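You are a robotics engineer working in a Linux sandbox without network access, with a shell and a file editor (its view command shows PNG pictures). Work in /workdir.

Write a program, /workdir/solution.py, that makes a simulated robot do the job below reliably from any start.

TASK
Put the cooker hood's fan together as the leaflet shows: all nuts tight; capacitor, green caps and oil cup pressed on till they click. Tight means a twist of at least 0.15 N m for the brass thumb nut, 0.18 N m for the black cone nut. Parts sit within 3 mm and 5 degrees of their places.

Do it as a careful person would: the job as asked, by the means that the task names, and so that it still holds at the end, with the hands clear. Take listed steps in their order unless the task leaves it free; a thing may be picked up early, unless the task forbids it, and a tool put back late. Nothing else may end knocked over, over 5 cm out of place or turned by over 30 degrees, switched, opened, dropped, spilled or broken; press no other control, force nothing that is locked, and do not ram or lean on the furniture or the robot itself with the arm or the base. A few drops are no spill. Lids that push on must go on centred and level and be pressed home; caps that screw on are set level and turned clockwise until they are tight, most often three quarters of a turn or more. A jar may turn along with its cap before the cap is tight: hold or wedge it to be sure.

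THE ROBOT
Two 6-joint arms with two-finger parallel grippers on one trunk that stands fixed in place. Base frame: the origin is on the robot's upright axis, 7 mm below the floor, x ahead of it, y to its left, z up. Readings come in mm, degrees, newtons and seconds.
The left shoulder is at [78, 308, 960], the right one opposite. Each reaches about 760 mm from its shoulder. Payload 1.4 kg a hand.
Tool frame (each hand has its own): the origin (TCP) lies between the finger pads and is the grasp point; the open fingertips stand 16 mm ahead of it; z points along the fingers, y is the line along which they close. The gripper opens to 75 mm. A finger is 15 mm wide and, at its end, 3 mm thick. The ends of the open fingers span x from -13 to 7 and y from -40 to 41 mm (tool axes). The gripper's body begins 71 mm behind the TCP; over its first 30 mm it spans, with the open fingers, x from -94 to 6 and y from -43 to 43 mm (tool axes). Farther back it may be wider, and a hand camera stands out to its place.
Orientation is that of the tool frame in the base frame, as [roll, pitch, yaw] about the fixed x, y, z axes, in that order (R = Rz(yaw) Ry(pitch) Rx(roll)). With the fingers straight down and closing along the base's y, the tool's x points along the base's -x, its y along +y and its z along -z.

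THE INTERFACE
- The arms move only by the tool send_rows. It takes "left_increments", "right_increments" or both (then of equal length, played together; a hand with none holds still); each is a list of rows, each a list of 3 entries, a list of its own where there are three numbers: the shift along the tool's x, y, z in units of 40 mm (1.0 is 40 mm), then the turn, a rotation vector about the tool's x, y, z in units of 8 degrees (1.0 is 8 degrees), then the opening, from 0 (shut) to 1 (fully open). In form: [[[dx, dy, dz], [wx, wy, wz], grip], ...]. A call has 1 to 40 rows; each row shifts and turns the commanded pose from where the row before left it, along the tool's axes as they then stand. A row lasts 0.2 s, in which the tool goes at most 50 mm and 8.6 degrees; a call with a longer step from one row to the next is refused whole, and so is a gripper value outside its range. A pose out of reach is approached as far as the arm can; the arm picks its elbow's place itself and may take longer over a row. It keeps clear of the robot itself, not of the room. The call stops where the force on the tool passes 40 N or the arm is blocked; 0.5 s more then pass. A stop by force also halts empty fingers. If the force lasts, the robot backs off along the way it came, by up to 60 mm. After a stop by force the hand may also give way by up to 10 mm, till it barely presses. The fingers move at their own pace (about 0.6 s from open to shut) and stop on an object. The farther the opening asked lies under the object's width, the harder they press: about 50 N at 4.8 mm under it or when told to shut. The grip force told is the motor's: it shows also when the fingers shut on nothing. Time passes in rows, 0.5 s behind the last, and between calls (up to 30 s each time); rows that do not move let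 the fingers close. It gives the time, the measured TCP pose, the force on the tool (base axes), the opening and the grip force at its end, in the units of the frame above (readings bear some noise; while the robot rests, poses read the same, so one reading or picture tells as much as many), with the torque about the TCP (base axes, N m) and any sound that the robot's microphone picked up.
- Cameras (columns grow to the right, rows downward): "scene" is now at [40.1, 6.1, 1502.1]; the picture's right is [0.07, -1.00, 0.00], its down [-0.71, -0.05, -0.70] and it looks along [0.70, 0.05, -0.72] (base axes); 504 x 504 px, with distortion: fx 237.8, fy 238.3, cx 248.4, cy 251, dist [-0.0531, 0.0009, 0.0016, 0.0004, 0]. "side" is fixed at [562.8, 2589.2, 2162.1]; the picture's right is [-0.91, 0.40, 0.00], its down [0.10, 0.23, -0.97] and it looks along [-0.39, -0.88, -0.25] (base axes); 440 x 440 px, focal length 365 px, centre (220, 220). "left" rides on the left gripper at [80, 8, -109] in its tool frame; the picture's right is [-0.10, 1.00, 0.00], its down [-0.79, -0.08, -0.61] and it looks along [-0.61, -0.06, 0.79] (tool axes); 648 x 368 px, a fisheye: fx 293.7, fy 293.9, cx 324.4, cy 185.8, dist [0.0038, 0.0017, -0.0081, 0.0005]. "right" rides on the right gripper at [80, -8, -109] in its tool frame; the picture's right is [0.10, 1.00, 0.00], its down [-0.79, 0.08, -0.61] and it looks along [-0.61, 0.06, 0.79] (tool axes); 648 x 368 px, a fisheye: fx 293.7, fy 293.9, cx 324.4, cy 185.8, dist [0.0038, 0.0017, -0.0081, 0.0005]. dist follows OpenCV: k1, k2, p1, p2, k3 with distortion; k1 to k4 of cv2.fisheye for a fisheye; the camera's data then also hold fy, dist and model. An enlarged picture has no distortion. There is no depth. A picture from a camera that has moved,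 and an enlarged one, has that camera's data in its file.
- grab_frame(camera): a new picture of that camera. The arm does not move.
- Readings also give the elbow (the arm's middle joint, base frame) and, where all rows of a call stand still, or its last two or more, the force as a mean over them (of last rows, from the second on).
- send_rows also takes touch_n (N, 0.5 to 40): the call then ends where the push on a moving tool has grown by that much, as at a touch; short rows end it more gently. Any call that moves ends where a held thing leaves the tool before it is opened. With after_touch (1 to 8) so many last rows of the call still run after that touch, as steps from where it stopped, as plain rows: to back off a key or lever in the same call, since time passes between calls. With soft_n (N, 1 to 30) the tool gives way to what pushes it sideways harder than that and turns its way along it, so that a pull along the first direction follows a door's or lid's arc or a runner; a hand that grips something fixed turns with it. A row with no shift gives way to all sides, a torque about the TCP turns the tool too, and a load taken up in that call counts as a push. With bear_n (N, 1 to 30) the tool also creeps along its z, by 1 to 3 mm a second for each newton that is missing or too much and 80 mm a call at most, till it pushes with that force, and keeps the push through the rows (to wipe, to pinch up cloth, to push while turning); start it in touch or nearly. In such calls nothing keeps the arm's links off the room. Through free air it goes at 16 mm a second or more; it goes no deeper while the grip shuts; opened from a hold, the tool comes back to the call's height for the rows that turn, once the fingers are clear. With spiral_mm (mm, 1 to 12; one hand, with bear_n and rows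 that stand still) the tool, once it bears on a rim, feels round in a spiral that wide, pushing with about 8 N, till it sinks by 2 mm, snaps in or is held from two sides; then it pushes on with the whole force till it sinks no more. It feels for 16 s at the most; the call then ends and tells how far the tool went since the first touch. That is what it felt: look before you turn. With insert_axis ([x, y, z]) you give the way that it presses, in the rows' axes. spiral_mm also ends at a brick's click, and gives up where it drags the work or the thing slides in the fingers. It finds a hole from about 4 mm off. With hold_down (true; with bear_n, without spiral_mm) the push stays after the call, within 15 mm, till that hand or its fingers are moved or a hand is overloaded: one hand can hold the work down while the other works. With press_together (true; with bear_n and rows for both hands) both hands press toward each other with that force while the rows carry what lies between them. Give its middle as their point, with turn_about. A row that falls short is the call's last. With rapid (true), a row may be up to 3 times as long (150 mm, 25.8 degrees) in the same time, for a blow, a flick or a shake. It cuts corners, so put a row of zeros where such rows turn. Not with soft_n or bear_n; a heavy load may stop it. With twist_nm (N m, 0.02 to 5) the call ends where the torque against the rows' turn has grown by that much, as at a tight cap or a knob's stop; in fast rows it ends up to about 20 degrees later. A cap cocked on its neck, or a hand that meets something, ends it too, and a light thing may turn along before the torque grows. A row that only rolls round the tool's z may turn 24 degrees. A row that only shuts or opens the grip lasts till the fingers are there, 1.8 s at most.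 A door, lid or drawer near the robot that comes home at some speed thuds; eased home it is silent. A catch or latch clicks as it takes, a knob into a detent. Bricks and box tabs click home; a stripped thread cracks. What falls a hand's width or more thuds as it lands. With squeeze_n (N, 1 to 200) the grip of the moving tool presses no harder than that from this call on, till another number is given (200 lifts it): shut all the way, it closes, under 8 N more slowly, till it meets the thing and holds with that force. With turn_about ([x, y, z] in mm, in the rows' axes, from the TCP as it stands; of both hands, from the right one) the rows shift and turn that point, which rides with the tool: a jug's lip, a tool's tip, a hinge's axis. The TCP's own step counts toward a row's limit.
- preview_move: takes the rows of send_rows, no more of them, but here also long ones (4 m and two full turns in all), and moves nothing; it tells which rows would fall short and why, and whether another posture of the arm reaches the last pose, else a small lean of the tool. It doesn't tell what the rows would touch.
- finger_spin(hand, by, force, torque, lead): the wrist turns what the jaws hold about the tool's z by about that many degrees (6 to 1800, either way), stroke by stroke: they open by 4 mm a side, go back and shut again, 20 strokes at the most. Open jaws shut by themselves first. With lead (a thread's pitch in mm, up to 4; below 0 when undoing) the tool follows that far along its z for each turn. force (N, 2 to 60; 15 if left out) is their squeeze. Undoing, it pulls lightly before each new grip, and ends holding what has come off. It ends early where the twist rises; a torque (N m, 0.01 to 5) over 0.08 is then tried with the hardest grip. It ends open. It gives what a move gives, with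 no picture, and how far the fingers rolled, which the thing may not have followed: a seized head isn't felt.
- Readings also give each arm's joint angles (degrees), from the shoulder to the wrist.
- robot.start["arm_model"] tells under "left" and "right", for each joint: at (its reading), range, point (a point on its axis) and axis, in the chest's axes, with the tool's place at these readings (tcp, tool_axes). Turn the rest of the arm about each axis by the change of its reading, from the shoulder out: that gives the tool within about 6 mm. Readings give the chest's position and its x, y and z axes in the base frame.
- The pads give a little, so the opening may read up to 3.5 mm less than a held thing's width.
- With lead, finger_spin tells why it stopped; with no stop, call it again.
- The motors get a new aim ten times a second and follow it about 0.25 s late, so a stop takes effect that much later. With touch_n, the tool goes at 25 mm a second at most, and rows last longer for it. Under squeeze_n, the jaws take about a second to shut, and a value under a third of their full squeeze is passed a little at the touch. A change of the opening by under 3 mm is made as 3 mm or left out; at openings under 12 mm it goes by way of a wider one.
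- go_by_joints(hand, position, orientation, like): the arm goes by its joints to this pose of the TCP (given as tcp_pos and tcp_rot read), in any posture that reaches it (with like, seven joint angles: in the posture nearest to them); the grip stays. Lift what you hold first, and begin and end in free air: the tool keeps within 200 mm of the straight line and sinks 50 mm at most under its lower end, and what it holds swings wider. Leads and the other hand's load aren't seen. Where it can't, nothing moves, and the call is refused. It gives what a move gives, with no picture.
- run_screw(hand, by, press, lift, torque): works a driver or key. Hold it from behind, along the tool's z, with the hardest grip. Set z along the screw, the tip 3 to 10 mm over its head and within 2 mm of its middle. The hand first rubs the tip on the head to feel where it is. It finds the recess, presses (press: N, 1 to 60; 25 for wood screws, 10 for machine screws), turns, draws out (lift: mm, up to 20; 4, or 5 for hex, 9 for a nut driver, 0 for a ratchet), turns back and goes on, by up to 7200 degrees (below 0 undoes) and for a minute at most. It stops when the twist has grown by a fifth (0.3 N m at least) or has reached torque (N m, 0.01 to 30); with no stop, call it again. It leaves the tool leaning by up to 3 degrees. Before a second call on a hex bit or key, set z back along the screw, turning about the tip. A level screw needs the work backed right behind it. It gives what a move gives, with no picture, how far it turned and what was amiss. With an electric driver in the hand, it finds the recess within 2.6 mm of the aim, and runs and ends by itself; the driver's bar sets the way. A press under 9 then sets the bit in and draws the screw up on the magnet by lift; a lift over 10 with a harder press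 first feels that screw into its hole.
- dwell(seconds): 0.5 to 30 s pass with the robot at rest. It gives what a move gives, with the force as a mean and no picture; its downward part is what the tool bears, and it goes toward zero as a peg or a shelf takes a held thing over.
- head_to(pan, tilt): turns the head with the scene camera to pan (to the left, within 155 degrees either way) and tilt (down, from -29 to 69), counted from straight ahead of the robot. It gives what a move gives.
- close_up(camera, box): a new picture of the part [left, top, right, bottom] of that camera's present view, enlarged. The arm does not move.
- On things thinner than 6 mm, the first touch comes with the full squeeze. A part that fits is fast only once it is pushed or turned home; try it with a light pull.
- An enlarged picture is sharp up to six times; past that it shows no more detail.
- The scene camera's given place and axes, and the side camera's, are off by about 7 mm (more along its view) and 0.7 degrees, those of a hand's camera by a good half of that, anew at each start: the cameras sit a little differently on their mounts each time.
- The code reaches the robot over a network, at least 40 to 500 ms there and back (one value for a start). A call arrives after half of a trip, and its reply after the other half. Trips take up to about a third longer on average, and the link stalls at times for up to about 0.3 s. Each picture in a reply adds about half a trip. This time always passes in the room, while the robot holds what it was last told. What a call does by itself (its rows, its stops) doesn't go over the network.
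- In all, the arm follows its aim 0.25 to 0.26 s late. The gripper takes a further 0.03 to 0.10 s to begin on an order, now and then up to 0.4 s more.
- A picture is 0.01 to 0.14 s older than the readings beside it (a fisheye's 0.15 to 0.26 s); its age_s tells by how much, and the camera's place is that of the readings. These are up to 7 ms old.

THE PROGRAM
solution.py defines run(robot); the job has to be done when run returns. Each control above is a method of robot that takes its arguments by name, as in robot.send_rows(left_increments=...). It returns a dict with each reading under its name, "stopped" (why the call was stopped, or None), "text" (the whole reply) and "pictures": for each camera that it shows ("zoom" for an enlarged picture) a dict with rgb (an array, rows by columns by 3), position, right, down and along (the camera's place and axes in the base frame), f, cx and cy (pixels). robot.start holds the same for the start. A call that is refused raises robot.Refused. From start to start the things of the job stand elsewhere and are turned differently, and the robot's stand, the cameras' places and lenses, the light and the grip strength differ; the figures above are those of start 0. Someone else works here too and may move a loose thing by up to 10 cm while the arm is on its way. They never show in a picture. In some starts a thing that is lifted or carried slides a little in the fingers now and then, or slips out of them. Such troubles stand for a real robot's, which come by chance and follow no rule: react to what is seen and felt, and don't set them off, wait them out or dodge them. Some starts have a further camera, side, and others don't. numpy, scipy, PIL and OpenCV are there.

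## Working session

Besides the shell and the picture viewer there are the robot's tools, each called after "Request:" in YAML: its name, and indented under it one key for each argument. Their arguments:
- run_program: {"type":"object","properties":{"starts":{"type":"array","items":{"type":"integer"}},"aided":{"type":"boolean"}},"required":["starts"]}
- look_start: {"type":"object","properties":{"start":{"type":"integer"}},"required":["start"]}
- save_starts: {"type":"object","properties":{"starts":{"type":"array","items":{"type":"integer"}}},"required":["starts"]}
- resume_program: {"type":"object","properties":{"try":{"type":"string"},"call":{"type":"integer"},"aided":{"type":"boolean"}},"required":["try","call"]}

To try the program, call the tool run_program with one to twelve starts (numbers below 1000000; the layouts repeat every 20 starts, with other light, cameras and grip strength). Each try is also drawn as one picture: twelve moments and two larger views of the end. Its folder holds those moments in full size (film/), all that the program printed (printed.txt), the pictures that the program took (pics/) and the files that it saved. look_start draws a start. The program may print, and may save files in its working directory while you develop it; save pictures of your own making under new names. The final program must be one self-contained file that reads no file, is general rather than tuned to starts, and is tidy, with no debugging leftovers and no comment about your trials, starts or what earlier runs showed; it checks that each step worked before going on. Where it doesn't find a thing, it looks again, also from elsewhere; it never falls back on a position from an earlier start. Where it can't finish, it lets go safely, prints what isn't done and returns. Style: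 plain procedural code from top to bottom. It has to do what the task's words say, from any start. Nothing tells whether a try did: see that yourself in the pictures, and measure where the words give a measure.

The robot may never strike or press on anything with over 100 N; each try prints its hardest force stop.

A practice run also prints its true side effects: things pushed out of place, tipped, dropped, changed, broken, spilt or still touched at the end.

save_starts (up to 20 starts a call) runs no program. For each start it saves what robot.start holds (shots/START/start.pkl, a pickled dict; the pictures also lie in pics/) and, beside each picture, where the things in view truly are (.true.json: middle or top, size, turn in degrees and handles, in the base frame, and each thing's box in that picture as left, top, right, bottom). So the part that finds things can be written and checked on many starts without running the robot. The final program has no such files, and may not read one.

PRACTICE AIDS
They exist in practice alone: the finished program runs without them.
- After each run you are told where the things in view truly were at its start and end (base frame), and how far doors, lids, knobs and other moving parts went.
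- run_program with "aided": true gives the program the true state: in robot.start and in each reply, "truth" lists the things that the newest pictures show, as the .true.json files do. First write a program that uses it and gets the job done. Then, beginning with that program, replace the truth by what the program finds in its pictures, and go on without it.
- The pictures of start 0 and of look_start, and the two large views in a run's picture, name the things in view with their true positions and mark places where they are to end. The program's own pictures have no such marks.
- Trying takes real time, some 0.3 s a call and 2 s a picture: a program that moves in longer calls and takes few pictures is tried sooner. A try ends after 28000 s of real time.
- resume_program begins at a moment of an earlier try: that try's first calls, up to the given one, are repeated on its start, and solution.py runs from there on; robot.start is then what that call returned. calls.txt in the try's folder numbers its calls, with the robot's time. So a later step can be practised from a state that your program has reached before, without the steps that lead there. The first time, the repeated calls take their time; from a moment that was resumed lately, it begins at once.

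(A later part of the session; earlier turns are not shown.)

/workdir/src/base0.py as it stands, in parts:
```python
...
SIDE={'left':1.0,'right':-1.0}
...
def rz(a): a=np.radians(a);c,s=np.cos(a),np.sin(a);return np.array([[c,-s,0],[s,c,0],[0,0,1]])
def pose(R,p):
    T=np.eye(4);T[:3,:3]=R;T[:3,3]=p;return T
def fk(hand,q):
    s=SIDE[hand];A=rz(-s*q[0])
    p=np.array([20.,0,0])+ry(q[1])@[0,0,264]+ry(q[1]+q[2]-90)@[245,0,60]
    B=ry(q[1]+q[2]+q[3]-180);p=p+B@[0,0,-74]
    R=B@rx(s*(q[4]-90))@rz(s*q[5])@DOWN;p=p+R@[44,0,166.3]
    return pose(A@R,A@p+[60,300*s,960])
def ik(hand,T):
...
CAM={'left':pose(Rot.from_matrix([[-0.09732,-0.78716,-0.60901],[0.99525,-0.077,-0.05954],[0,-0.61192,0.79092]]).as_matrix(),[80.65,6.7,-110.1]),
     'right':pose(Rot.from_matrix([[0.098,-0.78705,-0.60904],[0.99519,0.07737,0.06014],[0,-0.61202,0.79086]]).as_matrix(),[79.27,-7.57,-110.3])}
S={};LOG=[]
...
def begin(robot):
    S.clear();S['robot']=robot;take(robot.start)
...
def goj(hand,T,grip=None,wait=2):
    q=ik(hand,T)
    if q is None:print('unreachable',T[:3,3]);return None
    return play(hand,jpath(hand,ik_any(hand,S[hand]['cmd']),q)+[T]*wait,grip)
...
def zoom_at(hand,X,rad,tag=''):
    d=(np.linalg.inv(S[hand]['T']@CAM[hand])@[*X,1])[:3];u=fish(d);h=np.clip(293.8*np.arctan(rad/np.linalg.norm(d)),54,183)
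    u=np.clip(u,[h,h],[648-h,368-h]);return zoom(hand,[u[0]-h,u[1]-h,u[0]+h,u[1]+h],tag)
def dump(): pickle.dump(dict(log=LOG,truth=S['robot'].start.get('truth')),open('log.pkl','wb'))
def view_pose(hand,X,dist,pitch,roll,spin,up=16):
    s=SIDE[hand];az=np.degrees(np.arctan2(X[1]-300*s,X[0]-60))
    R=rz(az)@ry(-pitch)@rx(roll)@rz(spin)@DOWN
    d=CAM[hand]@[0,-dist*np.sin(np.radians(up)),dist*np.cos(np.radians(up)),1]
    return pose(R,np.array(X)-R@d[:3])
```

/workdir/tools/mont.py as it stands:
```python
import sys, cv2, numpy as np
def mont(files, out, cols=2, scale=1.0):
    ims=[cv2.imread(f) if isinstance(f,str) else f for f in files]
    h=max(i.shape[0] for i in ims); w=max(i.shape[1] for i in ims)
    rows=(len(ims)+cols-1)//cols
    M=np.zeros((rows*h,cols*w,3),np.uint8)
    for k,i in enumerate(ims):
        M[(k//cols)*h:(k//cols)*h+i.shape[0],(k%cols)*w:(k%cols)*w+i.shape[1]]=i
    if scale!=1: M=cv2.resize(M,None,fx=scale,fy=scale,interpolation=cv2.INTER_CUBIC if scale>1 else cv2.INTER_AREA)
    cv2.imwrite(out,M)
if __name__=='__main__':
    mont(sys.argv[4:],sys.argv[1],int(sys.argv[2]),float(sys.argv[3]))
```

```bash
cd /workdir
cd runs/004_start0/pics; python3 /workdir/tools/mont.py /workdir/tmp/a.png 4 0.6 $(ls *zoom.png | awk 'NR%3==1' | head -12)
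```

```text
(no output)
```

View /workdir/tmp/a.png

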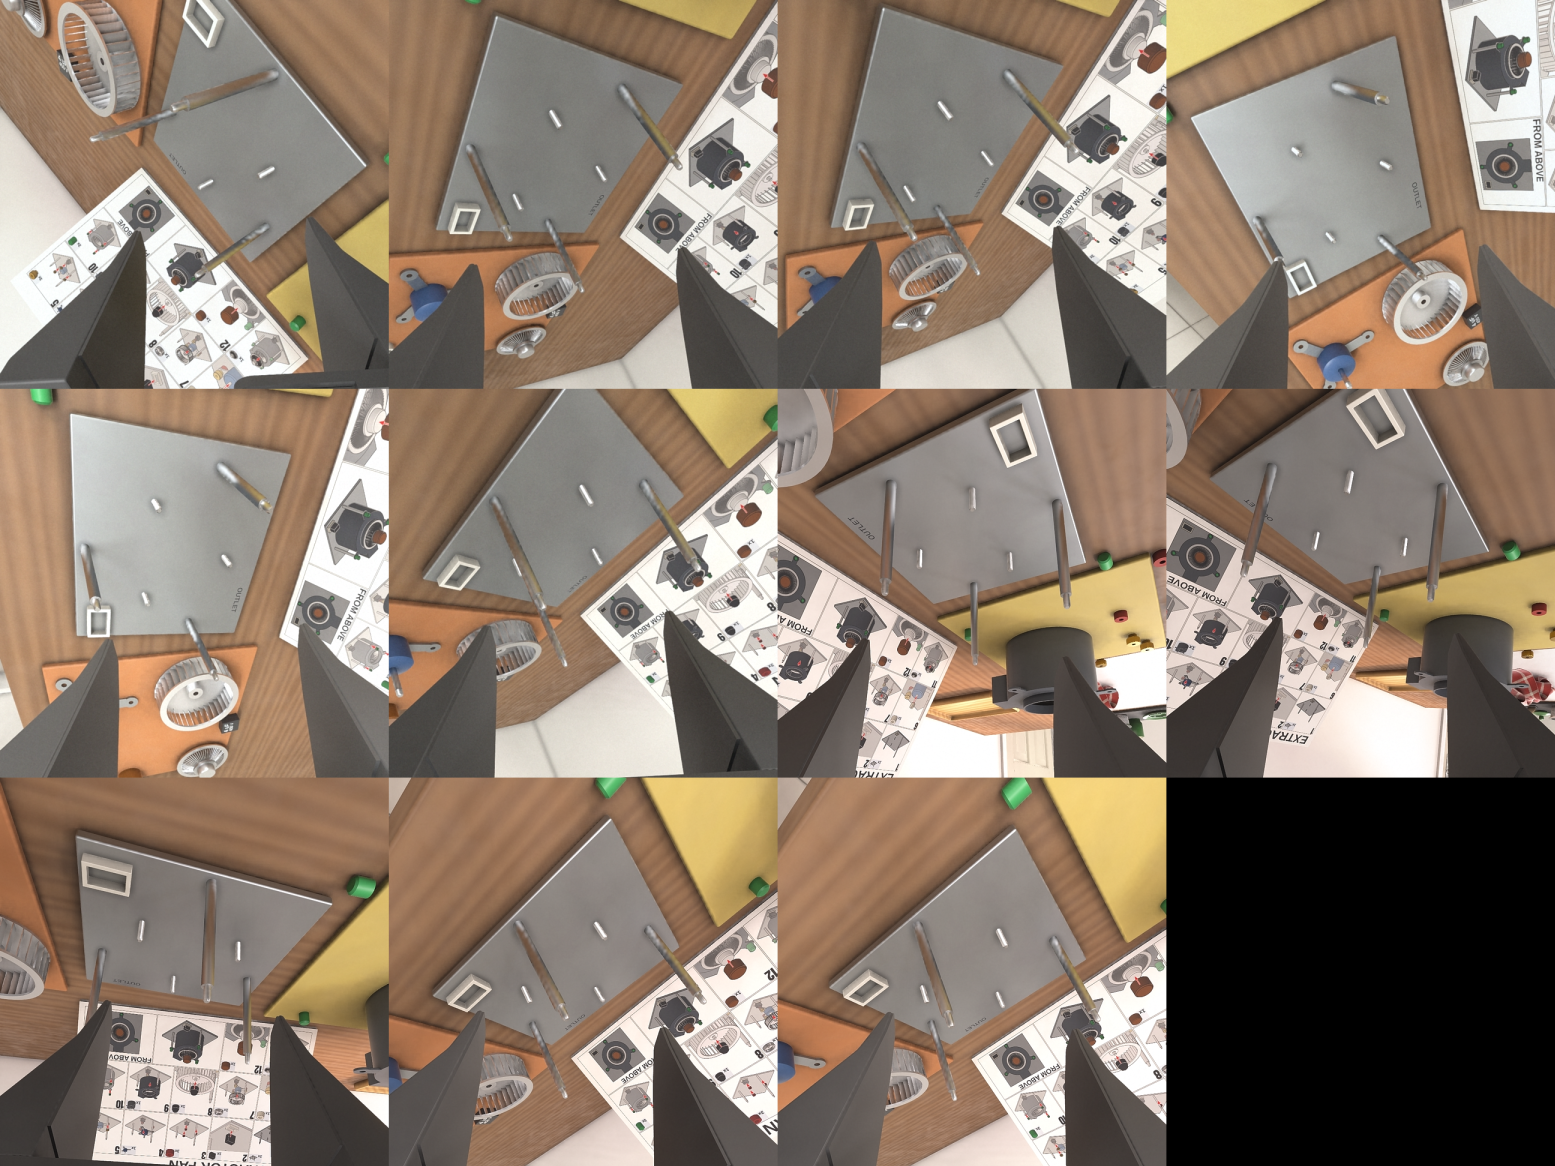

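```bash
cd /workdir; python3 - <<'EOF'
import json,cv2,numpy as np
np.set_printoptions(precision=1,suppress=True)
c=json.load(open('runs/002_start0/pics/006_zoom.json'))
K=np.array([[c['f'],0,c['cx']],[0,c['f'],c['cy']],[0,0,1]])
def px(u,v): return np.array([(u-655)/1.3,v/1.3])
R=np.array([c['right'],c['down'],c['along']]).T;C=np.array(c['position'])
def bp(u,z):
    d=R@np.linalg.solve(K,[*u,1]);return C+d*(z-C[2])/d[2]
cor=np.array([bp(px(*u),753) for u in[(727,504),(1213,513),(1199,155),(783,146)]])
print(cor,np.linalg.norm(cor-np.roll(cor,1,0),axis=1))
o=cor.mean(0);ex=cor[1]-cor[0]+cor[2]-cor[3];ex/=np.linalg.norm(ex);ey=np.cross([0,0,1],ex);B=np.array([ex,ey,[0,0,1]])
for n,u,z in[('post',(969,493),753),('post',(810,258),753),('post',(1163,266),753),('ptop',(960,355),877),('ptop',(784,113),877),('ptop',(1173,121),877),('stud',(988,220),753),('stud',(872,365),753),('stud',(1085,370),753),('studtop',(987,192),777),('studtop',(868,340),777),('studtop',(1086,344),777),
 ('sock',(1117,491),753),('sock',(1201,493),753),('sockt',(1117,433),765),('sockt',(1201,434),765),('sockt',(1118,481),765),('sockt',(1203,483),765),('in',(1124,439),765),('in',(1195,476),765)]:
    print(n,B@(bp(px(*u),z)-o))
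EOF
cat src/base0.py > solution.py; cat >> solution.py <<'EOF'
def run(robot):
    t0=time.time()
    begin(robot);tr=robot.start['truth'];rng=np.random.default_rng(1)
    pl=[t for t in tr if 'plate' in t['name']][0];z0=pl['foot_top_z'][0]
    for hand in SIDE: goj(hand,fk(hand,np.array([-5,0,80,70,90,0.])))
    todo=[(t['name'],np.array(t['centre']),max(t['size'])) for t in tr[1:]]+[('cap',np.array([690,-250,765.]),30),('cup',np.array([540,-400,767.]),40),('socket',np.array([458,-24,760.]),40),('stud',np.array([517,123,770.]),20),('post',np.array([443,68,860.]),20)]
    seen={}
    for name,X,size in sorted(todo,key=lambda t:t[1][1]):
        seen[name]=seen.get(name,0)+1
        if seen[name]>2: continue
        hand='left' if X[1]>0 else 'right'
        if hand=='left' and S.get('last')=='right': goj('right',fk('right',np.array([-5,0,80,70,90,0.])))
        S['last']=hand
        n=0;k=0
        while n<(6 if size>100 else 3) and k<20000:
            k+=1
            T=view_pose(hand,X,rng.uniform(200,300)+k*0.02+size*0.4,rng.uniform(-10,45),rng.uniform(-25,25),rng.uniform(-90,90))
            q=ik(hand,T)
            if q is None or T[2,3]<z0+175 or (T@CAM[hand])[2,3]<z0+220: continue
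            n+=1;goj(hand,T,wait=3);zoom_at(hand,X,size*0.62+25,name)
    dump();print('T1',time.time()-t0)
EOF
```

```text
[[428.8 184.8 753. ]
 [440.5 -45.6 753. ]
 [658.7 -37.2 753. ]
 [648.7 197.2 753. ]] [220.2 230.7 218.4 234.6]
post [  -0.6 -101.6    0. ]
post [-92.9  33.4   0. ]
post [95.2 32.7  0. ]
ptop [  -0.4 -104.7  124. ]
ptop [-92.6  28.4 124. ]
ptop [ 93.7  27.9 124. ]
stud [ 0.8 60.9 -0. ]
stud [-53.6 -31.9   0. ]
stud [ 54.2 -32.3   0. ]
studtop [ 0.8 61.3 24. ]
studtop [-53.8 -32.8  24. ]
studtop [ 54.3 -32.6  24. ]
sock [ 70.  -98.9   0. ]
sock [110.1 -99.    0. ]
sockt [ 69.8 -74.7  12. ]
sockt [110.3 -74.3  12. ]
sockt [  70.1 -100.2   12. ]
sockt [ 110.2 -100.3   12. ]
in [ 73.1 -77.9  12. ]
in [106.6 -96.7  12. ]
```

Request:
run_program:
  starts: [0]
  aided: true

```text
start 0: the program ran to its end; ended at 258 s after 129 calls; force stops 0; side effects: none; picture: runs/005_start0/film.png
truly, at the start (base frame, mm): fan back plate middle [544.0, 72.0, 812.0], turned -88.0 degrees; fan motor middle [473.0, -179.0, 794.0], turned -84.0 degrees; rubber mount middle [342.0, 222.0, 753.0], turned -1.0 degrees; rubber mount middle [308.0, 516.0, 753.0], turned 102.0 degrees; rubber mount middle [396.0, 344.0, 763.0], turned 98.0 degrees; white shaft spacer middle [420.0, -320.0, 763.0], turned -28.0 degrees; fan impeller middle [618.0, -148.0, 778.0], turned 107.0 degrees; fan housing middle [526.0, 424.0, 818.0], turned -84.0 degrees; grease guard middle [686.0, -360.0, 778.0], turned -135.0 degrees; brass thumb nut middle [357.0, 481.0, 766.0], turned -172.0 degrees; brass thumb nut middle [444.0, 562.0, 756.0], turned -107.0 degrees; brass thumb nut middle [380.0, 442.0, 766.0], turned 92.0 degrees; black cone nut middle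 [416.0, -430.0, 767.0], turned -109.0 degrees; green push cap middle [408.0, 195.0, 755.0], turned 5.0 degrees; green push cap middle [638.0, 298.0, 766.0], turned -145.0 degrees; green push cap middle [320.0, 377.0, 756.0], turned 121.0 degrees
truly, at the end (base frame, mm): fan back plate middle [544.0, 72.0, 812.0], turned -88.0 degrees; fan motor middle [473.0, -179.0, 794.0], turned -84.0 degrees; rubber mount middle [342.0, 222.0, 753.0], turned -1.0 degrees; rubber mount middle [308.0, 516.0, 753.0], turned 102.0 degrees; rubber mount middle [396.0, 344.0, 763.0], turned 98.0 degrees; white shaft spacer middle [420.0, -320.0, 763.0], turned -28.0 degrees; fan impeller middle [618.0, -148.0, 778.0], turned 107.0 degrees; fan housing middle [526.0, 424.0, 818.0], turned -84.0 degrees; grease guard middle [686.0, -360.0, 778.0], turned -135.0 degrees; brass thumb nut middle [357.0, 481.0, 766.0], turned -172.0 degrees; brass thumb nut middle [444.0, 562.0, 756.0], turned -107.0 degrees; brass thumb nut middle [380.0, 442.0, 766.0], turned 92.0 degrees; black cone nut middle [416.0, -430.0, 767.0], turned -109.0 degrees; green push cap middle [408.0, 195.0, 755.0], turned 5.0 degrees; green push cap middle [638.0, 298.0, 766.0], turned -145.0 degrees; green push cap middle [320.0, 377.0, 756.0], turned 121.0 degrees
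T1 179.22372889518738
```

```bash
cd /workdir; cat > tools/data.py <<'EOF'
import pickle,cv2,numpy as np
def load(run):
    d=pickle.load(open(f'/workdir/runs/{run}/log.pkl','rb'))
    pics=[e for e in d['log'] if e['kind']=='pic']
    for e in pics: e['pic']['rgb']=cv2.imdecode(e['pic']['rgb'],1)
    return pics,d
EOF
python3 - <<'EOF'
import sys;sys.path.insert(0,'tools')
from data import *;from mont import mont
P,d=load('005_start0')
ims=[]
for i,e in enumerate(P):
    im=cv2.resize(e['pic']['rgb'][...,::-1],(196,196),interpolation=cv2.INTER_AREA);cv2.putText(im,str(i),(2,16),0,0.6,(255,255,0),2);ims.append(im)
mont(ims,'tmp/a.png',9)
EOF
```

```text
(no output)
```

View /workdir/tmp/a.png

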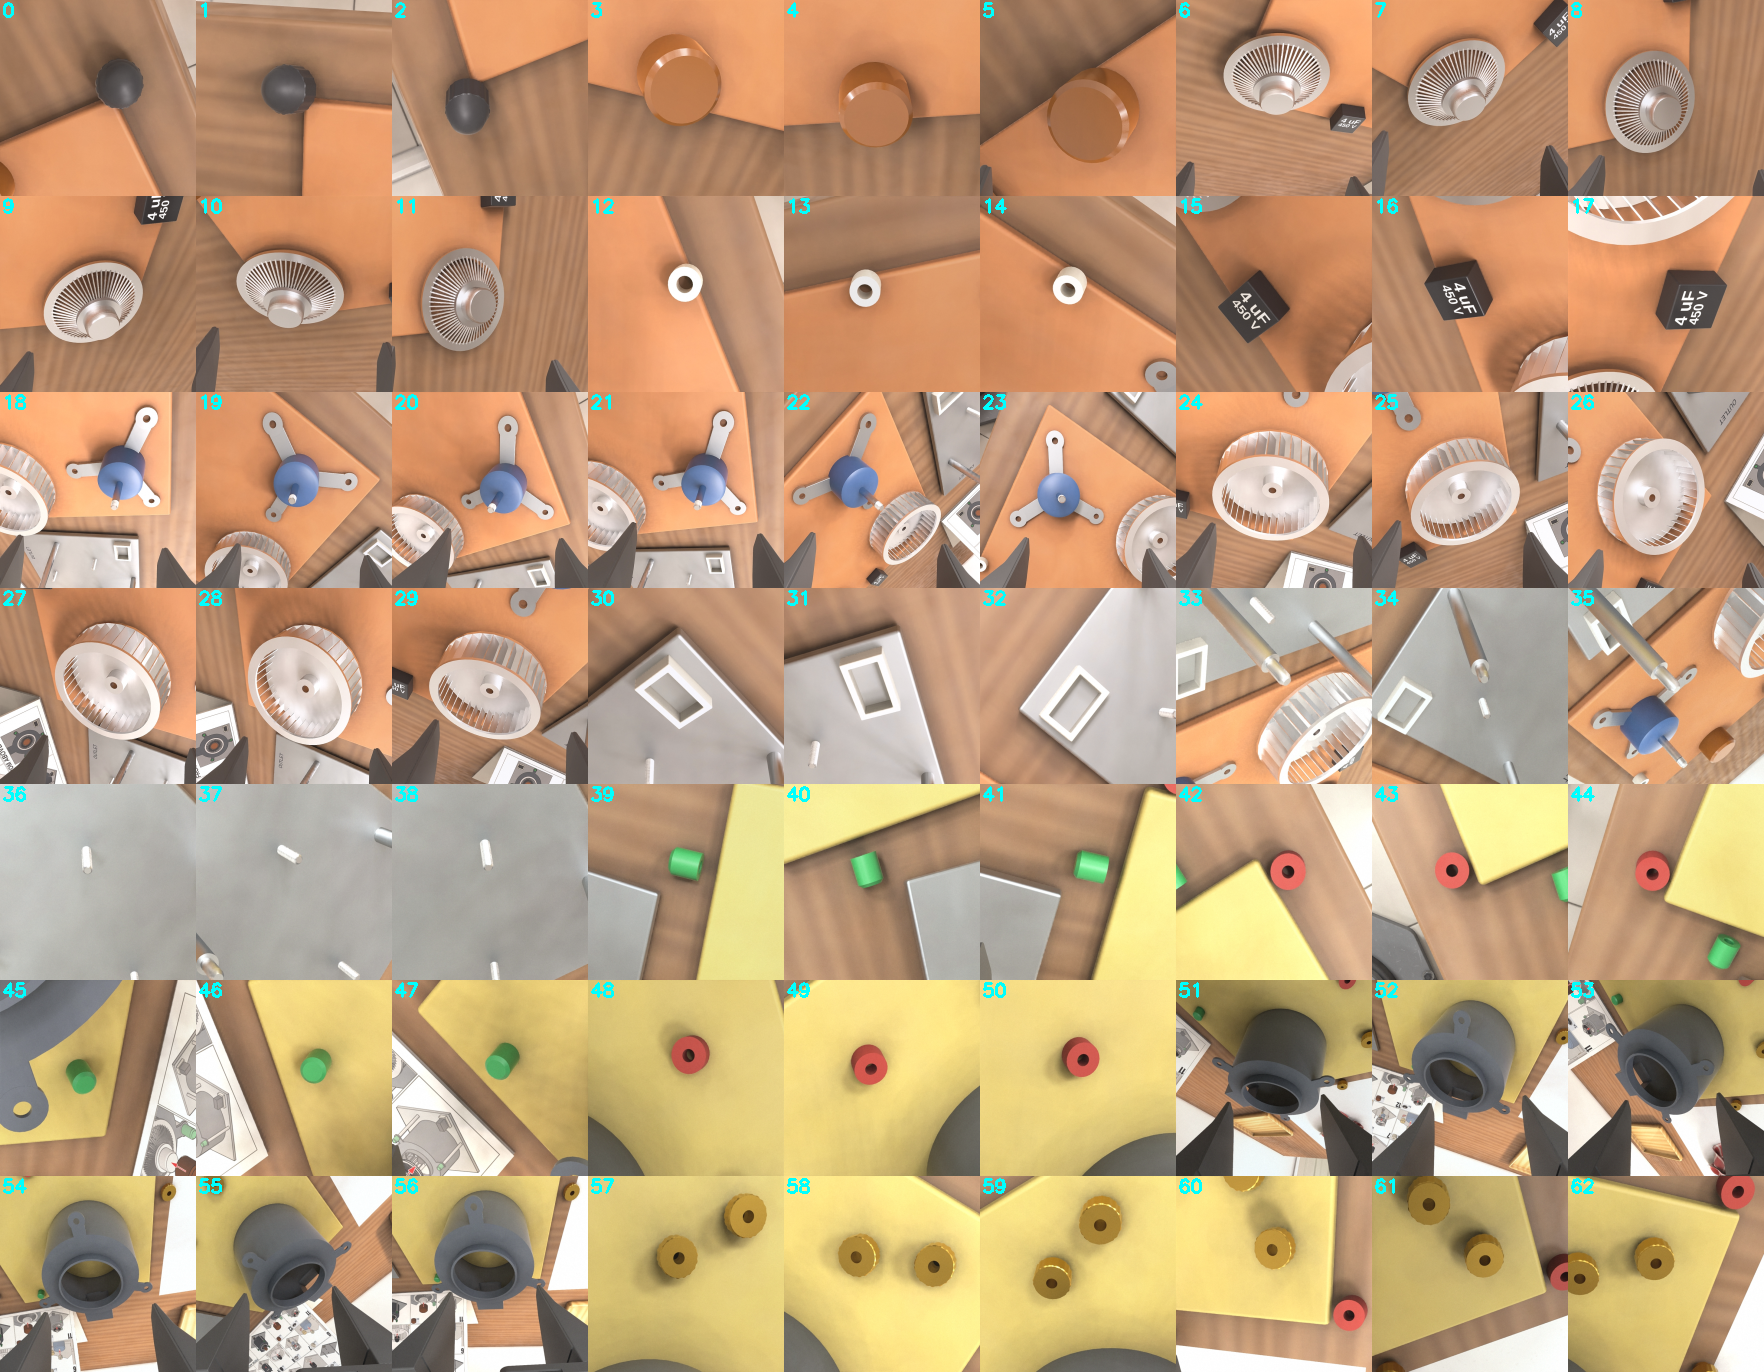

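```bash
cd /workdir; cat > src/vis0.py <<'EOF'
import numpy as np, cv2
from scipy.spatial.transform import Rotation as Rot
from base0 import *
inv=np.linalg.inv
def apply(T,p): return np.asarray(p,float)@T[:3,:3].T+T[:3,3]
def turned(profile,x=0.,y=0.):
    return [(x,y,*a,*b) for a,b in zip(profile[:-1],profile[1:])]
def block(lo,hi,yaw=0.):
    return (np.array(lo,float),np.array(hi,float),rz(yaw))
def shape(cones,blocks=(),step=3.,lines=(),counts=None):
    """cones: (x,y,r0,z0,r1,z1)"""
    cones=np.array(cones,float).reshape(-1,6);P=[];D=[];cnt=[]
    def N(n):
        n=counts[len(cnt)] if counts else n;cnt.append(n);return n
    rings=[]
    for i,c in enumerate(cones):
        if c[2]>0 and not(i and np.array_equal(c[:4],cones[i-1][[0,1,4,5]])):rings.append(c[:4])
        if c[4]>0:rings.append(c[[0,1,4,5]])
    for x,y,r,z in rings:
        n=N(max(8,int(6.28*r/step)));a=(np.arange(n)+.37)*2*np.pi/n
        P.append(np.c_[x+r*np.cos(a),y+r*np.sin(a),np.full(n,z)]);D.append(np.c_[-np.sin(a),np.cos(a),0*a])
    lines=list(lines)
    for lo,hi,R in blocks:
        for k in range(3):
            for i in(lo,hi):
                for j in(lo,hi):
                    a=lo.copy();a[(k+1)%3]=i[(k+1)%3];a[(k+2)%3]=j[(k+2)%3];b=a.copy();b[k]=hi[k];lines.append((R@a,R@b))
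    for a,b in lines:
        a=np.array(a,float);b=np.array(b,float);L=np.linalg.norm(b-a);n=N(max(1,int(L/step)));t=(np.arange(n)+.5)/n
        P.append(a+t[:,None]*(b-a));D.append(np.tile((b-a)/L,(n,1)))
    W=[]
    for x,y,r0,z0,r1,z1 in cones:
        n=N(0 if abs(z1-z0)<.3 else max(1,int(round(np.hypot(r1-r0,z1-z0)/step))))
        for t in (np.arange(n)+.5)/max(n,1):W.append((x,y,r0+t*(r1-r0),z0+t*(z1-z0),(r1-r0)/(z1-z0)))
    return dict(cones=cones,blocks=list(blocks),P=np.vstack(P),D=np.vstack(D),W=np.array(W).reshape(-1,5),counts=cnt)
def hidden(sh,P,eye,gap=0.6):
    d=eye-P;L=np.linalg.norm(d,axis=1,keepdims=True);d=d/L;out=np.zeros(len(P),bool);C=sh['cones']
    with np.errstate(all='ignore'):
        flat=np.abs(C[:,5]-C[:,3])<1e-6
        F=C[flat];t=(F[:,3]-P[:,2:])/d[:,2:]
        r=np.hypot(P[:,:1]+t*d[:,:1]-F[:,0],P[:,1:2]+t*d[:,1:2]-F[:,1])
        out|=((t>gap)&(t<L)&((r-F[:,2])*(r-F[:,4])<0)).any(1)
        F=C[~flat];k=(F[:,4]-F[:,2])/(F[:,5]-F[:,3]);x=P[:,:1]-F[:,0];y=P[:,1:2]-F[:,1];r=F[:,2]+k*(P[:,2:]-F[:,3])-0.02
        a=d[:,:1]**2+d[:,1:2]**2-(k*d[:,2:])**2;b=x*d[:,:1]+y*d[:,1:2]-r*k*d[:,2:];s=np.sqrt(b*b-a*(x*x+y*y-r*r))
        for t in((-b+s)/a,(-b-s)/a):
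            z=P[:,2:]+t*d[:,2:];out|=((t>gap)&(t<L)&((z-F[:,3])*(z-F[:,5])<0)).any(1)
        for lo,hi,R in sh['blocks']:
            p=P@R;e=d@R;t0=(lo+.02-p)/e;t1=(hi-.02-p)/e
            a=np.minimum(t0,t1).max(1);b=np.maximum(t0,t1).min(1);out|=(b>a)&(b>gap)&(a<L[:,0])
    return out
def all_edges(sh,eye):
    W=sh['W'];dx=eye[0]-W[:,0];dy=eye[1]-W[:,1];c=(W[:,2]+W[:,4]*(eye[2]-W[:,3]))/np.maximum(np.hypot(dx,dy),1e-6)
    P=[sh['P']];D=[sh['D']];ok=[np.ones(len(sh['P']),bool)]
    for s in(1,-1):
        a=np.arctan2(dy,dx)+s*np.arccos(np.clip(c,-1,1))
        P.append(np.c_[W[:,0]+W[:,2]*np.cos(a),W[:,1]+W[:,2]*np.sin(a),W[:,3]]);D.append(np.c_[W[:,4]*np.cos(a),W[:,4]*np.sin(a),np.ones(len(W))]);ok.append(np.abs(c)<1)
    return np.vstack(P),np.vstack(D),np.concatenate(ok)
def project(v,X): return X[:,:2]/X[:,2:]*v['f']+v['c']
def finger_pts(w):
    out=[]
    for s in(1,-1):
        out.append(np.array([(x,s*(w/2+y),z) for x,y,z in[(9,-2,19),(9,5,19),(-14,-2,19),(-14,5,19),(9,-2,-20),(9,16,-20),(9,-2,-75),(9,40,-75),(-80,-2,-75),(-80,40,-75)]]))
    return out
def make_view(e):
    p=e['pic'];img=cv2.GaussianBlur(p['rgb'].astype(np.float32),(0,0),0.8)
    img=np.sqrt(img+10)*20
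    v=dict(rgb=p['rgb'],f=p['f'],c=np.array([p['cx'],p['cy']])-0.5,hand=e['hand'],gx=cv2.Sobel(img,-1,1,0)/8,gy=cv2.Sobel(img,-1,0,1)/8,
      T=pose(Rot.from_matrix(np.array([p['right'],p['down'],p['along']]).T).as_matrix(),p['position']))
    m=np.zeros(img.shape[:2],np.uint8);m[2:-2,2:-2]=1
    for F in finger_pts(float(e['w'])):
        cv2.fillConvexPoly(m,cv2.convexHull(project(v,apply(inv(CAM[e['hand']]),F)).astype(np.int32)),0)
    v['free']=m;return v
def outline(sh,v,M):
    eye=inv(M)[:3,3];P,D,ok=all_edges(sh,eye);X=apply(M,P);u=project(v,X)
    i=np.clip(np.round(u).astype(int),0,v['free'].shape[0]-1);ok&=(v['free'][i[:,1],i[:,0]]>0)&(X[:,2]>20)
    idx=np.flatnonzero(ok);idx=idx[~hidden(sh,P[idx],eye)]
    t=project(v,apply(M,P[idx]+.05*D[idx]))-u[idx];t/=np.linalg.norm(t,axis=1,keepdims=True)+1e-12
    return idx,P[idx],u[idx],np.c_[t[:,1],-t[:,0]]
def edges_near(v,u,n,L,K=4,g0=2.5):
    s=np.arange(-L-1,L+2,dtype=np.float32);m=(u[:,None]+s[:,None]*n[:,None]).astype(np.float32)
    gx=cv2.remap(v['gx'],m,None,1);gy=cv2.remap(v['gy'],m,None,1)
    g=((gx*n[:,None,:1]+gy*n[:,None,1:])**2).sum(2);al=g/((gx**2+gy**2).sum(2)+1e-6);g=np.sqrt(g)
    a,b,c=g[:,:-2],g[:,1:-1],g[:,2:];w=np.where((b>=a)&(b>c),b*b/(b*b+g0*g0)*al[:,1:-1]**4,0)
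    off=s[1:-1]+np.clip(.5*(a-c)/np.minimum(a-2*b+c,-1e-6),-.5,.5)
    return off,w
def nudge(M,x,c):
    R=Rot.from_rotvec(x[3:]).as_matrix();return M@pose(R,x[:3]+c-R@c)
def fit(sh,v,M,sigmas=(8,5,3,2,1.2,.8),prior=None):
    c=sh['P'].mean(0)
    for sg in sigmas:
        idx,P,u,n=outline(sh,v,M)
        if len(P)<8:return M,0,None
        off,w=edges_near(v,u,n,int(3*sg)+1)
        for it in range(4):
            X=apply(M,P);d=((project(v,X)-u)*n).sum(1);r=off-d[:,None]
            p=w*np.exp(-.5*(r/sg)**2);t=p.sum(1);res=(p*r).sum(1)/(t+1e-9);wt=t/(t+.25)
            G=np.c_[n,-(n*X[:,:2]).sum(1)/X[:,2]]*(v['f']/X[:,2:]);G=G@M[:3,:3];J=np.c_[G,np.cross(P-c,G)]
            H=J.T@(J*wt[:,None])/sg**2+np.diag([1/15**2]*3+[1/.15**2]*3)
            M=nudge(M,np.linalg.solve(H,J.T@(wt*res)/sg**2),c)
    return M,p.max(1).mean(),(idx,u+n*(d+res)[:,None],n,wt)
def slopes(v,k=4):
    if 'maps' not in v:
        gx,gy=v['gx'],v['gy'];a=(gx*gx).sum(2);b=(gy*gy).sum(2);c=(gx*gy).sum(2);v['maps']=[]
        for t in np.arange(8)*np.pi/8:
            g=a*np.cos(t)**2+b*np.sin(t)**2+2*c*np.cos(t)*np.sin(t);m=(g/(g+12)*(g/(a+b+1e-6))**4).astype(np.float32)
            m=cv2.dilate(cv2.blur(m,(3,3)),np.ones((k+1,k+1),np.uint8))[::k,::k];v['maps'].append(cv2.GaussianBlur(m,(0,0),.7))
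    return v['maps']
def slide(sh,v,M,R,k=4):
    idx,P,u,n=outline(sh,v,M);r=int(R/k);maps=[np.pad(m,r+1) for m in slopes(v)];acc=np.zeros((2*r+1,2*r+1),np.float32)
    if len(P)<8:return M,0
    for (x,y),b in zip(np.round(u/k).astype(int)+1,np.round(np.arctan2(n[:,1],n[:,0])*8/np.pi).astype(int)%8):acc+=maps[b][y:y+2*r+1,x:x+2*r+1]
    y,x=np.unravel_index(acc.argmax(),acc.shape);a=np.r_[(u.mean(0)-v['c'])/v['f'],1];b=a+np.r_[(x-r)*k,(y-r)*k,0]/v['f']
    return pose(Rot.align_vectors([b],[a])[0].as_matrix(),[0,0,0])@M,acc.max()/len(u)
def draw(v,items,scale=1):
    im=cv2.resize(v['rgb'][...,::-1].copy(),None,fx=scale,fy=scale,interpolation=cv2.INTER_CUBIC)
    for sh,M in items:
        for u in outline(sh,v,M)[2]:cv2.circle(im,tuple(np.round(((u+.5)*scale-.5)*8).astype(int)),8,(255,0,255),-1,cv2.LINE_AA,3)
    return im
EOF
cat > tools/platefit.py <<'EOF'
import sys;sys.path[:0]=['/workdir/tools','/workdir/src']
from data import *;from mont import mont;from vis0 import *
np.set_printoptions(precision=2,suppress=True,linewidth=160)
PP=dict(th=6,oy=0,pr=100,pa=20,prad=5,ph=117,tr=3,top=130,sr=62,srad=3,sh=28,sx0=70,sx1=110,sy0=-100,sy1=-74,sz=18,wall=4)
def plate(p,counts=None):
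    c=[]
    for a in(p['pa'],180-p['pa'],270):
        c+=turned([(p['prad'],p['th']),(p['prad'],p['ph']),(p['tr'],p['ph']),(p['tr'],p['top']-1),(p['tr']-1,p['top']),(0,p['top'])],*(rz(a)@[p['pr'],0,0])[:2])
    for a in(90,210,330):
        c+=turned([(p['srad'],p['th']),(p['srad'],p['sh']-1),(p['srad']-1,p['sh']),(0,p['sh'])],*(rz(a)@[p['sr'],0,0])[:2])
    x0,x1,y0,y1,z,w,t=[p[k] for k in('sx0','sx1','sy0','sy1','sz','wall','th')]
    b=[block([-116,-111+p['oy'],0],[116,111+p['oy'],t]),block([x0,y0,t],[x1,y0+w,z]),block([x0,y1-w,t],[x1,y1,z]),block([x0,y0,t],[x0+w,y1,z]),block([x1-w,y0,t],[x1,y1,z])]
    return shape(c,b,4,counts=counts)
if __name__=='__main__':
    sh=plate(PP);out={};ims=[]
    for run in('004_start0','004_start3','004_start5','004_start11'):
        P,d=load(run);t=d['truth'][0];W=pose(rz(t['yaw']),[*t['centre'][:2],t['foot_top_z'][0]]);sc=[]
        for i,e in enumerate(P):
            v=make_view(e);M0=inv(v['T'])@W;best=[]
            for roll in(-4,-2,0,2,4):
                for dz in(-8,0,8):best.append(slide(sh,v,pose(rz(roll),[0,0,dz])@M0,90))
            best.sort(key=lambda b:-b[1]);M,s,_=max((fit(sh,v,b[0]) for b in best[:3]),key=lambda r:r[1])
            out[run,i]=(M,s);sc.append(s)
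            if i in(1,20):ims.append(draw(v,[(sh,M)]))
        print(run,np.array(sc))
    pickle.dump(out,open('/workdir/tmp/platefit.pkl','wb'));mont(ims[:6],'/workdir/tmp/a.png',3,.9)
EOF
time python3 tools/platefit.py
```

```text
004_start0 [0.45 0.43 0.54 0.53 0.55 0.55 0.53 0.52 0.49 0.51 0.59 0.58 0.53 0.46 0.43 0.47 0.41 0.52 0.49 0.46 0.58 0.55 0.5  0.48 0.5  0.46 0.5  0.45 0.51 0.5  0.46
 0.52]
004_start3 [0.4  0.45 0.51 0.5  0.52 0.49 0.52 0.51 0.55 0.49 0.6  0.53 0.52 0.47 0.55 0.53 0.46 0.49 0.55 0.58 0.6  0.46 0.58 0.49 0.57 0.56 0.64 0.58 0.56 0.5  0.48
 0.46]
004_start5 [0.53 0.53 0.44 0.5  0.48 0.55 0.45 0.47 0.54 0.39 0.49 0.51 0.6  0.56 0.56 0.49 0.5  0.49 0.56 0.56 0.5  0.57 0.56 0.58 0.59 0.55 0.58 0.55 0.55 0.58 0.51
 0.53]
004_start11 [0.57 0.46 0.49 0.51 0.56 0.42 0.54 0.45 0.56 0.58 0.46 0.46 0.54 0.6  0.54 0.42 0.56 0.56 0.54 0.57 0.46 0.54 0.57 0.53 0.5  0.55 0.46 0.49 0.59 0.58 0.56
 0.56]
real	0m24.849s
user	0m24.649s
sys	0m0.352s
```

View /workdir/tmp/a.png

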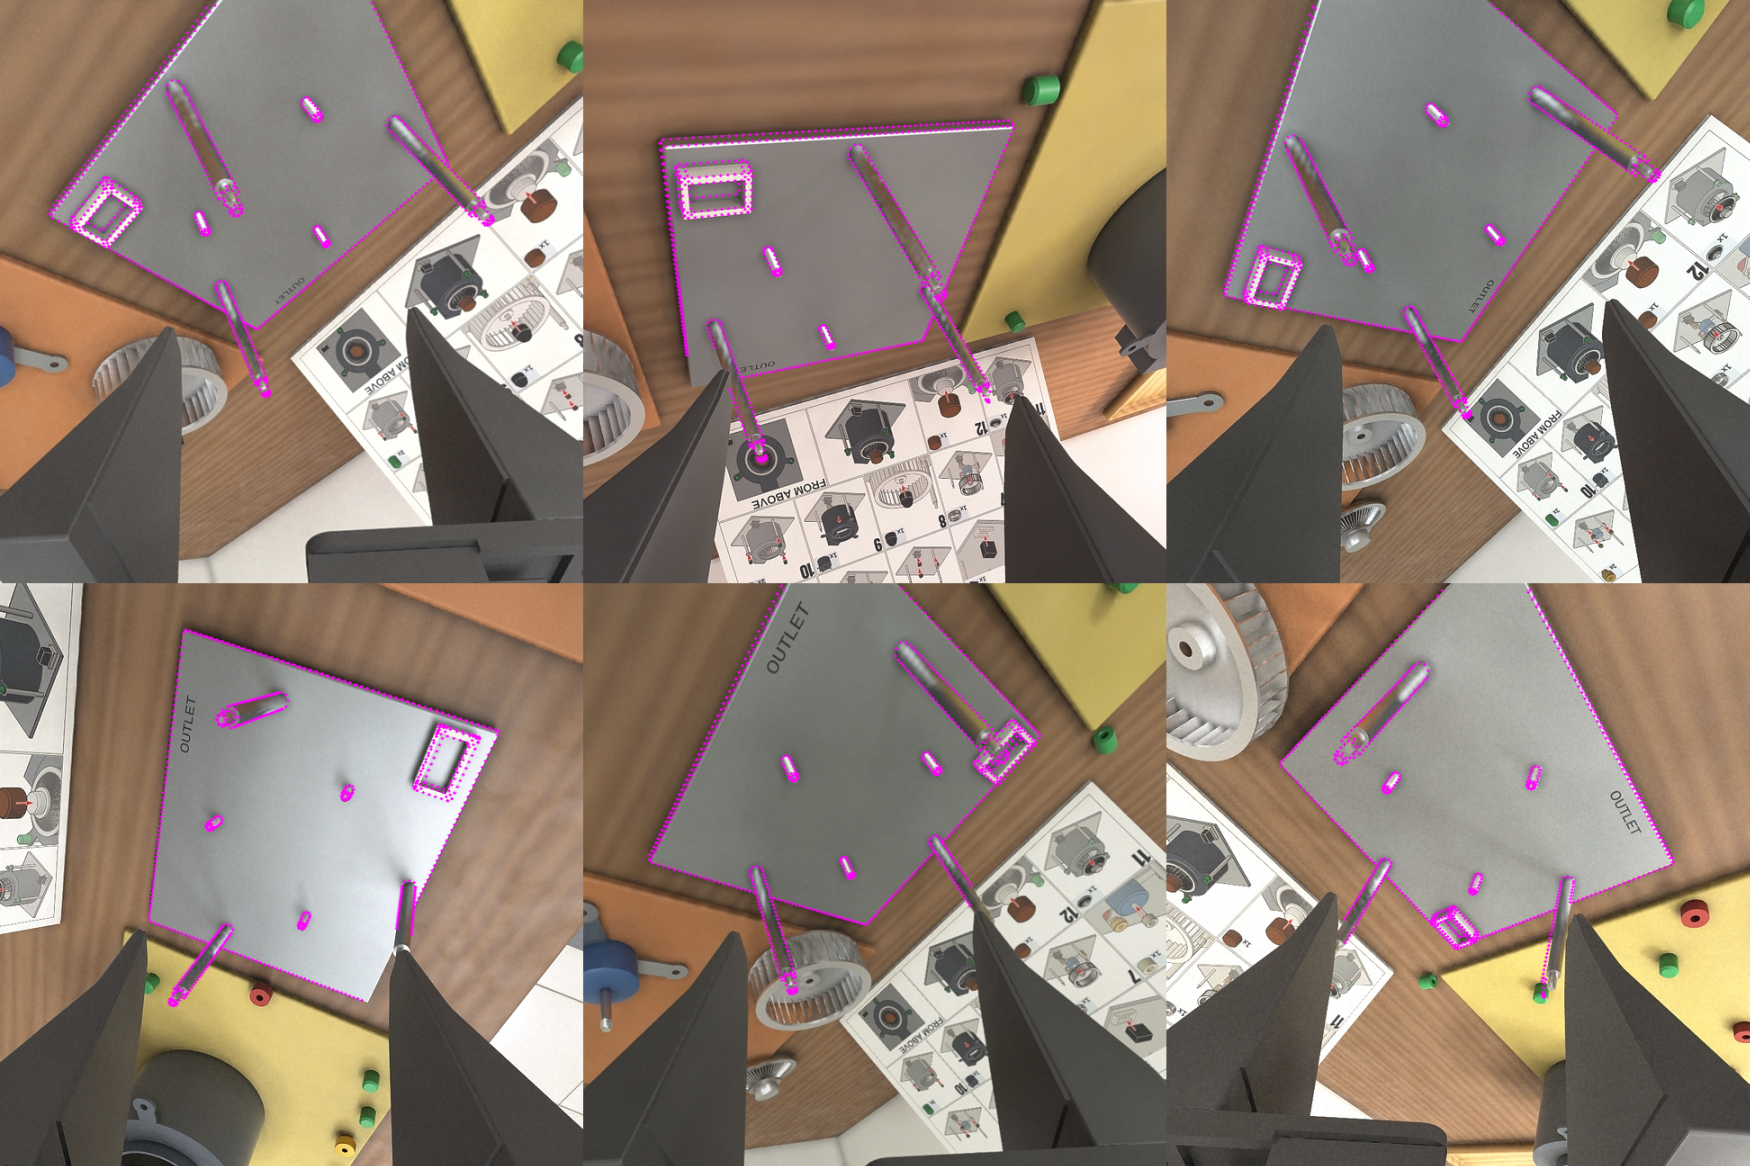

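```bash
cd /workdir; cat > tools/bundle.py <<'EOF'
import sys;sys.path[:0]=['/workdir/tools','/workdir/src']
from data import *;from mont import mont;from vis0 import *
np.set_printoptions(precision=2,suppress=True,linewidth=160)
def bundle(maker,p,free,ents,Ms,sigmas=(2,1.5,1.2,1,.8,.8),lens=None,prior=3.):
    """joint fit of shape parameters and one free pose per view (Schur); lens: dict key->[df,dcx,dcy]"""
    p=dict(p);counts=maker(p)['counts'];keys=list(lens) if lens else [];nf=len(free);n_=nf+3*len(keys)
    for sg in sigmas:
        sh=maker(p,counts);shs=[maker({**p,k:p[k]+.01},counts) for k in free];H=np.diag([1/prior**2]*nf+[1/.02**2,1/.02**2,1/.02**2]*len(keys));g=np.zeros(n_);back=[];sc=[]
        for i,e in enumerate(ents):
            v=make_view(e)
            if lens:l=lens[e['key']];v['c']=v['c']+v['f']*l[1:];v['f']*=1+l[0]
            Ms[i],s,(idx,U,n,wt)=fit(sh,v,Ms[i],(sg,));M=Ms[i];eye=inv(M)[:3,3];P=all_edges(sh,eye)[0][idx];X=apply(M,P);u=project(v,X);sc.append(s)
            res=((U-u)*n).sum(1);G=np.c_[n,-(n*X[:,:2]).sum(1)/X[:,2]]*(v['f']/X[:,2:])@M[:3,:3];c=sh['P'].mean(0);J=np.c_[G,np.cross(P-c,G)]
            A=np.zeros((len(P),n_))
            for k,s2 in enumerate(shs):A[:,k]=((all_edges(s2,eye)[0][idx]-P)*G).sum(1)/.01
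            if lens:k=nf+3*keys.index(e['key']);A[:,k]=((u-v['c'])*n).sum(1);A[:,k+1:k+3]=n*v['f']
            w=wt[:,None]/sg**2;Hi=inv(J.T@(J*w)+np.diag([1/15**2]*3+[1/.15**2]*3));B=A.T@(J*w);b=(J*w).T@res
            H+=A.T@(A*w)-B@Hi@B.T;g+=(A*w).T@res-B@Hi@b;back.append((Hi,B,b,c))
        x=np.linalg.solve(H,g)*1.3
        for k,d in zip(free,x):p[k]+=d
        for j,k in enumerate(keys):lens[k]=lens[k]+x[nf+3*j:nf+3*j+3]
        for i,(Hi,B,b,c) in enumerate(back):Ms[i]=nudge(Ms[i],Hi@(b-B.T@x),c)
    print(round(np.mean(sc),3),{k:round(float(v),2) for k,v in p.items()})
    return p
EOF
cat > tools/t1.py <<'EOF'
from bundle import *
from platefit import plate,PP
F=pickle.load(open('/workdir/tmp/platefit.pkl','rb'));ents=[];Ms=[];lens={};ks=[]
for run in('004_start0','004_start3','004_start5','004_start11'):
    for i,e in enumerate(load(run)[0]):
        e['key']=(run,e['hand']);lens[e['key']]=np.zeros(3);ents.append(e);Ms.append(F[run,i][0]);ks.append((run,i))
p=bundle(plate,PP,list(PP),ents,Ms,(3,2,2,1.5,1.2,1,.8))
pickle.dump((p,dict(zip(ks,Ms))),open('/workdir/tmp/platefit2.pkl','wb'))
p=bundle(plate,p,list(PP),ents,Ms,(1.2,1,1,1,.8,.8),lens)
for k in lens:print(k,lens[k]*1000)
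EOF
cd tools; time python3 t1.py
```

```text
0.594 {'th': 6.99, 'oy': 0.04, 'pr': 100.28, 'pa': 20.06, 'prad': 4.94, 'ph': 115.1, 'tr': 2.73, 'top': 129.09, 'sr': 62.26, 'srad': 2.59, 'sh': 31.96, 'sx0': 69.86, 'sx1': 110.51, 'sy0': -98.6, 'sy1': -71.96, 'sz': 17.44, 'wall': 3.89}
0.626 {'th': 6.99, 'oy': -0.03, 'pr': 100.31, 'pa': 20.05, 'prad': 4.95, 'ph': 112.84, 'tr': 2.8, 'top': 126.35, 'sr': 62.23, 'srad': 2.68, 'sh': 31.81, 'sx0': 69.87, 'sx1': 110.53, 'sy0': -98.54, 'sy1': -71.94, 'sz': 17.3, 'wall': 3.85}
('004_start0', 'left') [-0.62 -1.2   0.7 ]
('004_start0', 'right') [-1.23  4.51  1.85]
('004_start3', 'left') [ 1.29 -1.24  1.56]
('004_start3', 'right') [-1.47  2.18  1.79]
('004_start5', 'left') [-0.55 -1.15 -0.06]
('004_start5', 'right') [1.23 2.7  5.81]
('004_start11', 'left') [-3.46 -2.81 -2.13]
('004_start11', 'right') [-0.79  2.4   2.76]
real	0m22.866s
user	0m30.501s
sys	0m2.816s
```

```bash
cd /workdir; cat > tools/t2.py <<'EOF'
from bundle import *
from platefit import plate,PP
p,F=pickle.load(open('/workdir/tmp/platefit2.pkl','rb'))
# average of billboard views round each post / stud axis
tg=[(rz(a)@[100.25,0,0])[:2].tolist()+[118] for a in(20,160,270)]+[(rz(a)@[62.2,0,0])[:2].tolist()+[20] for a in(90,210,330)]
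acc=[[] for t in tg]
for run in('004_start0','004_start3','004_start5','004_start11'):
    for i,e in enumerate(load(run)[0]):
        v=make_view(e);M=F[run,i];eye=inv(M)[:3,3]
        for k,t in enumerate(tg):
            d=eye-t;el=np.degrees(np.arctan2(d[2],np.hypot(*d[:2])));s=np.cross([0,0,1],d);s/=np.linalg.norm(s)
            a,b=np.meshgrid(np.linspace(-8,8,97),np.linspace(20,-20,241))
            u=project(v,apply(M,(t+a[...,None]*s+b[...,None]*np.array([0,0,1])).reshape(-1,3))).reshape(241,97,2).astype(np.float32)
            if cv2.remap(v['free'],u,None,0).min()>0:acc[k].append((el+np.linalg.norm(d)/15,cv2.remap(v['rgb'][...,::-1].copy(),u,None,2),el))
ims=[]
for a in acc:
    a.sort(key=lambda x:x[0])
    for x in a[:5]:
        im=x[1];im[::30,:8]=(255,0,255);cv2.putText(im,'%d'%x[2],(60,14),0,.45,(255,255,0));ims.append(im)
mont(ims,'/workdir/tmp/a.png',15)
EOF
cd tools; time python3 t2.py
```

```text
real	0m3.882s
user	0m3.825s
sys	0m0.251s
```

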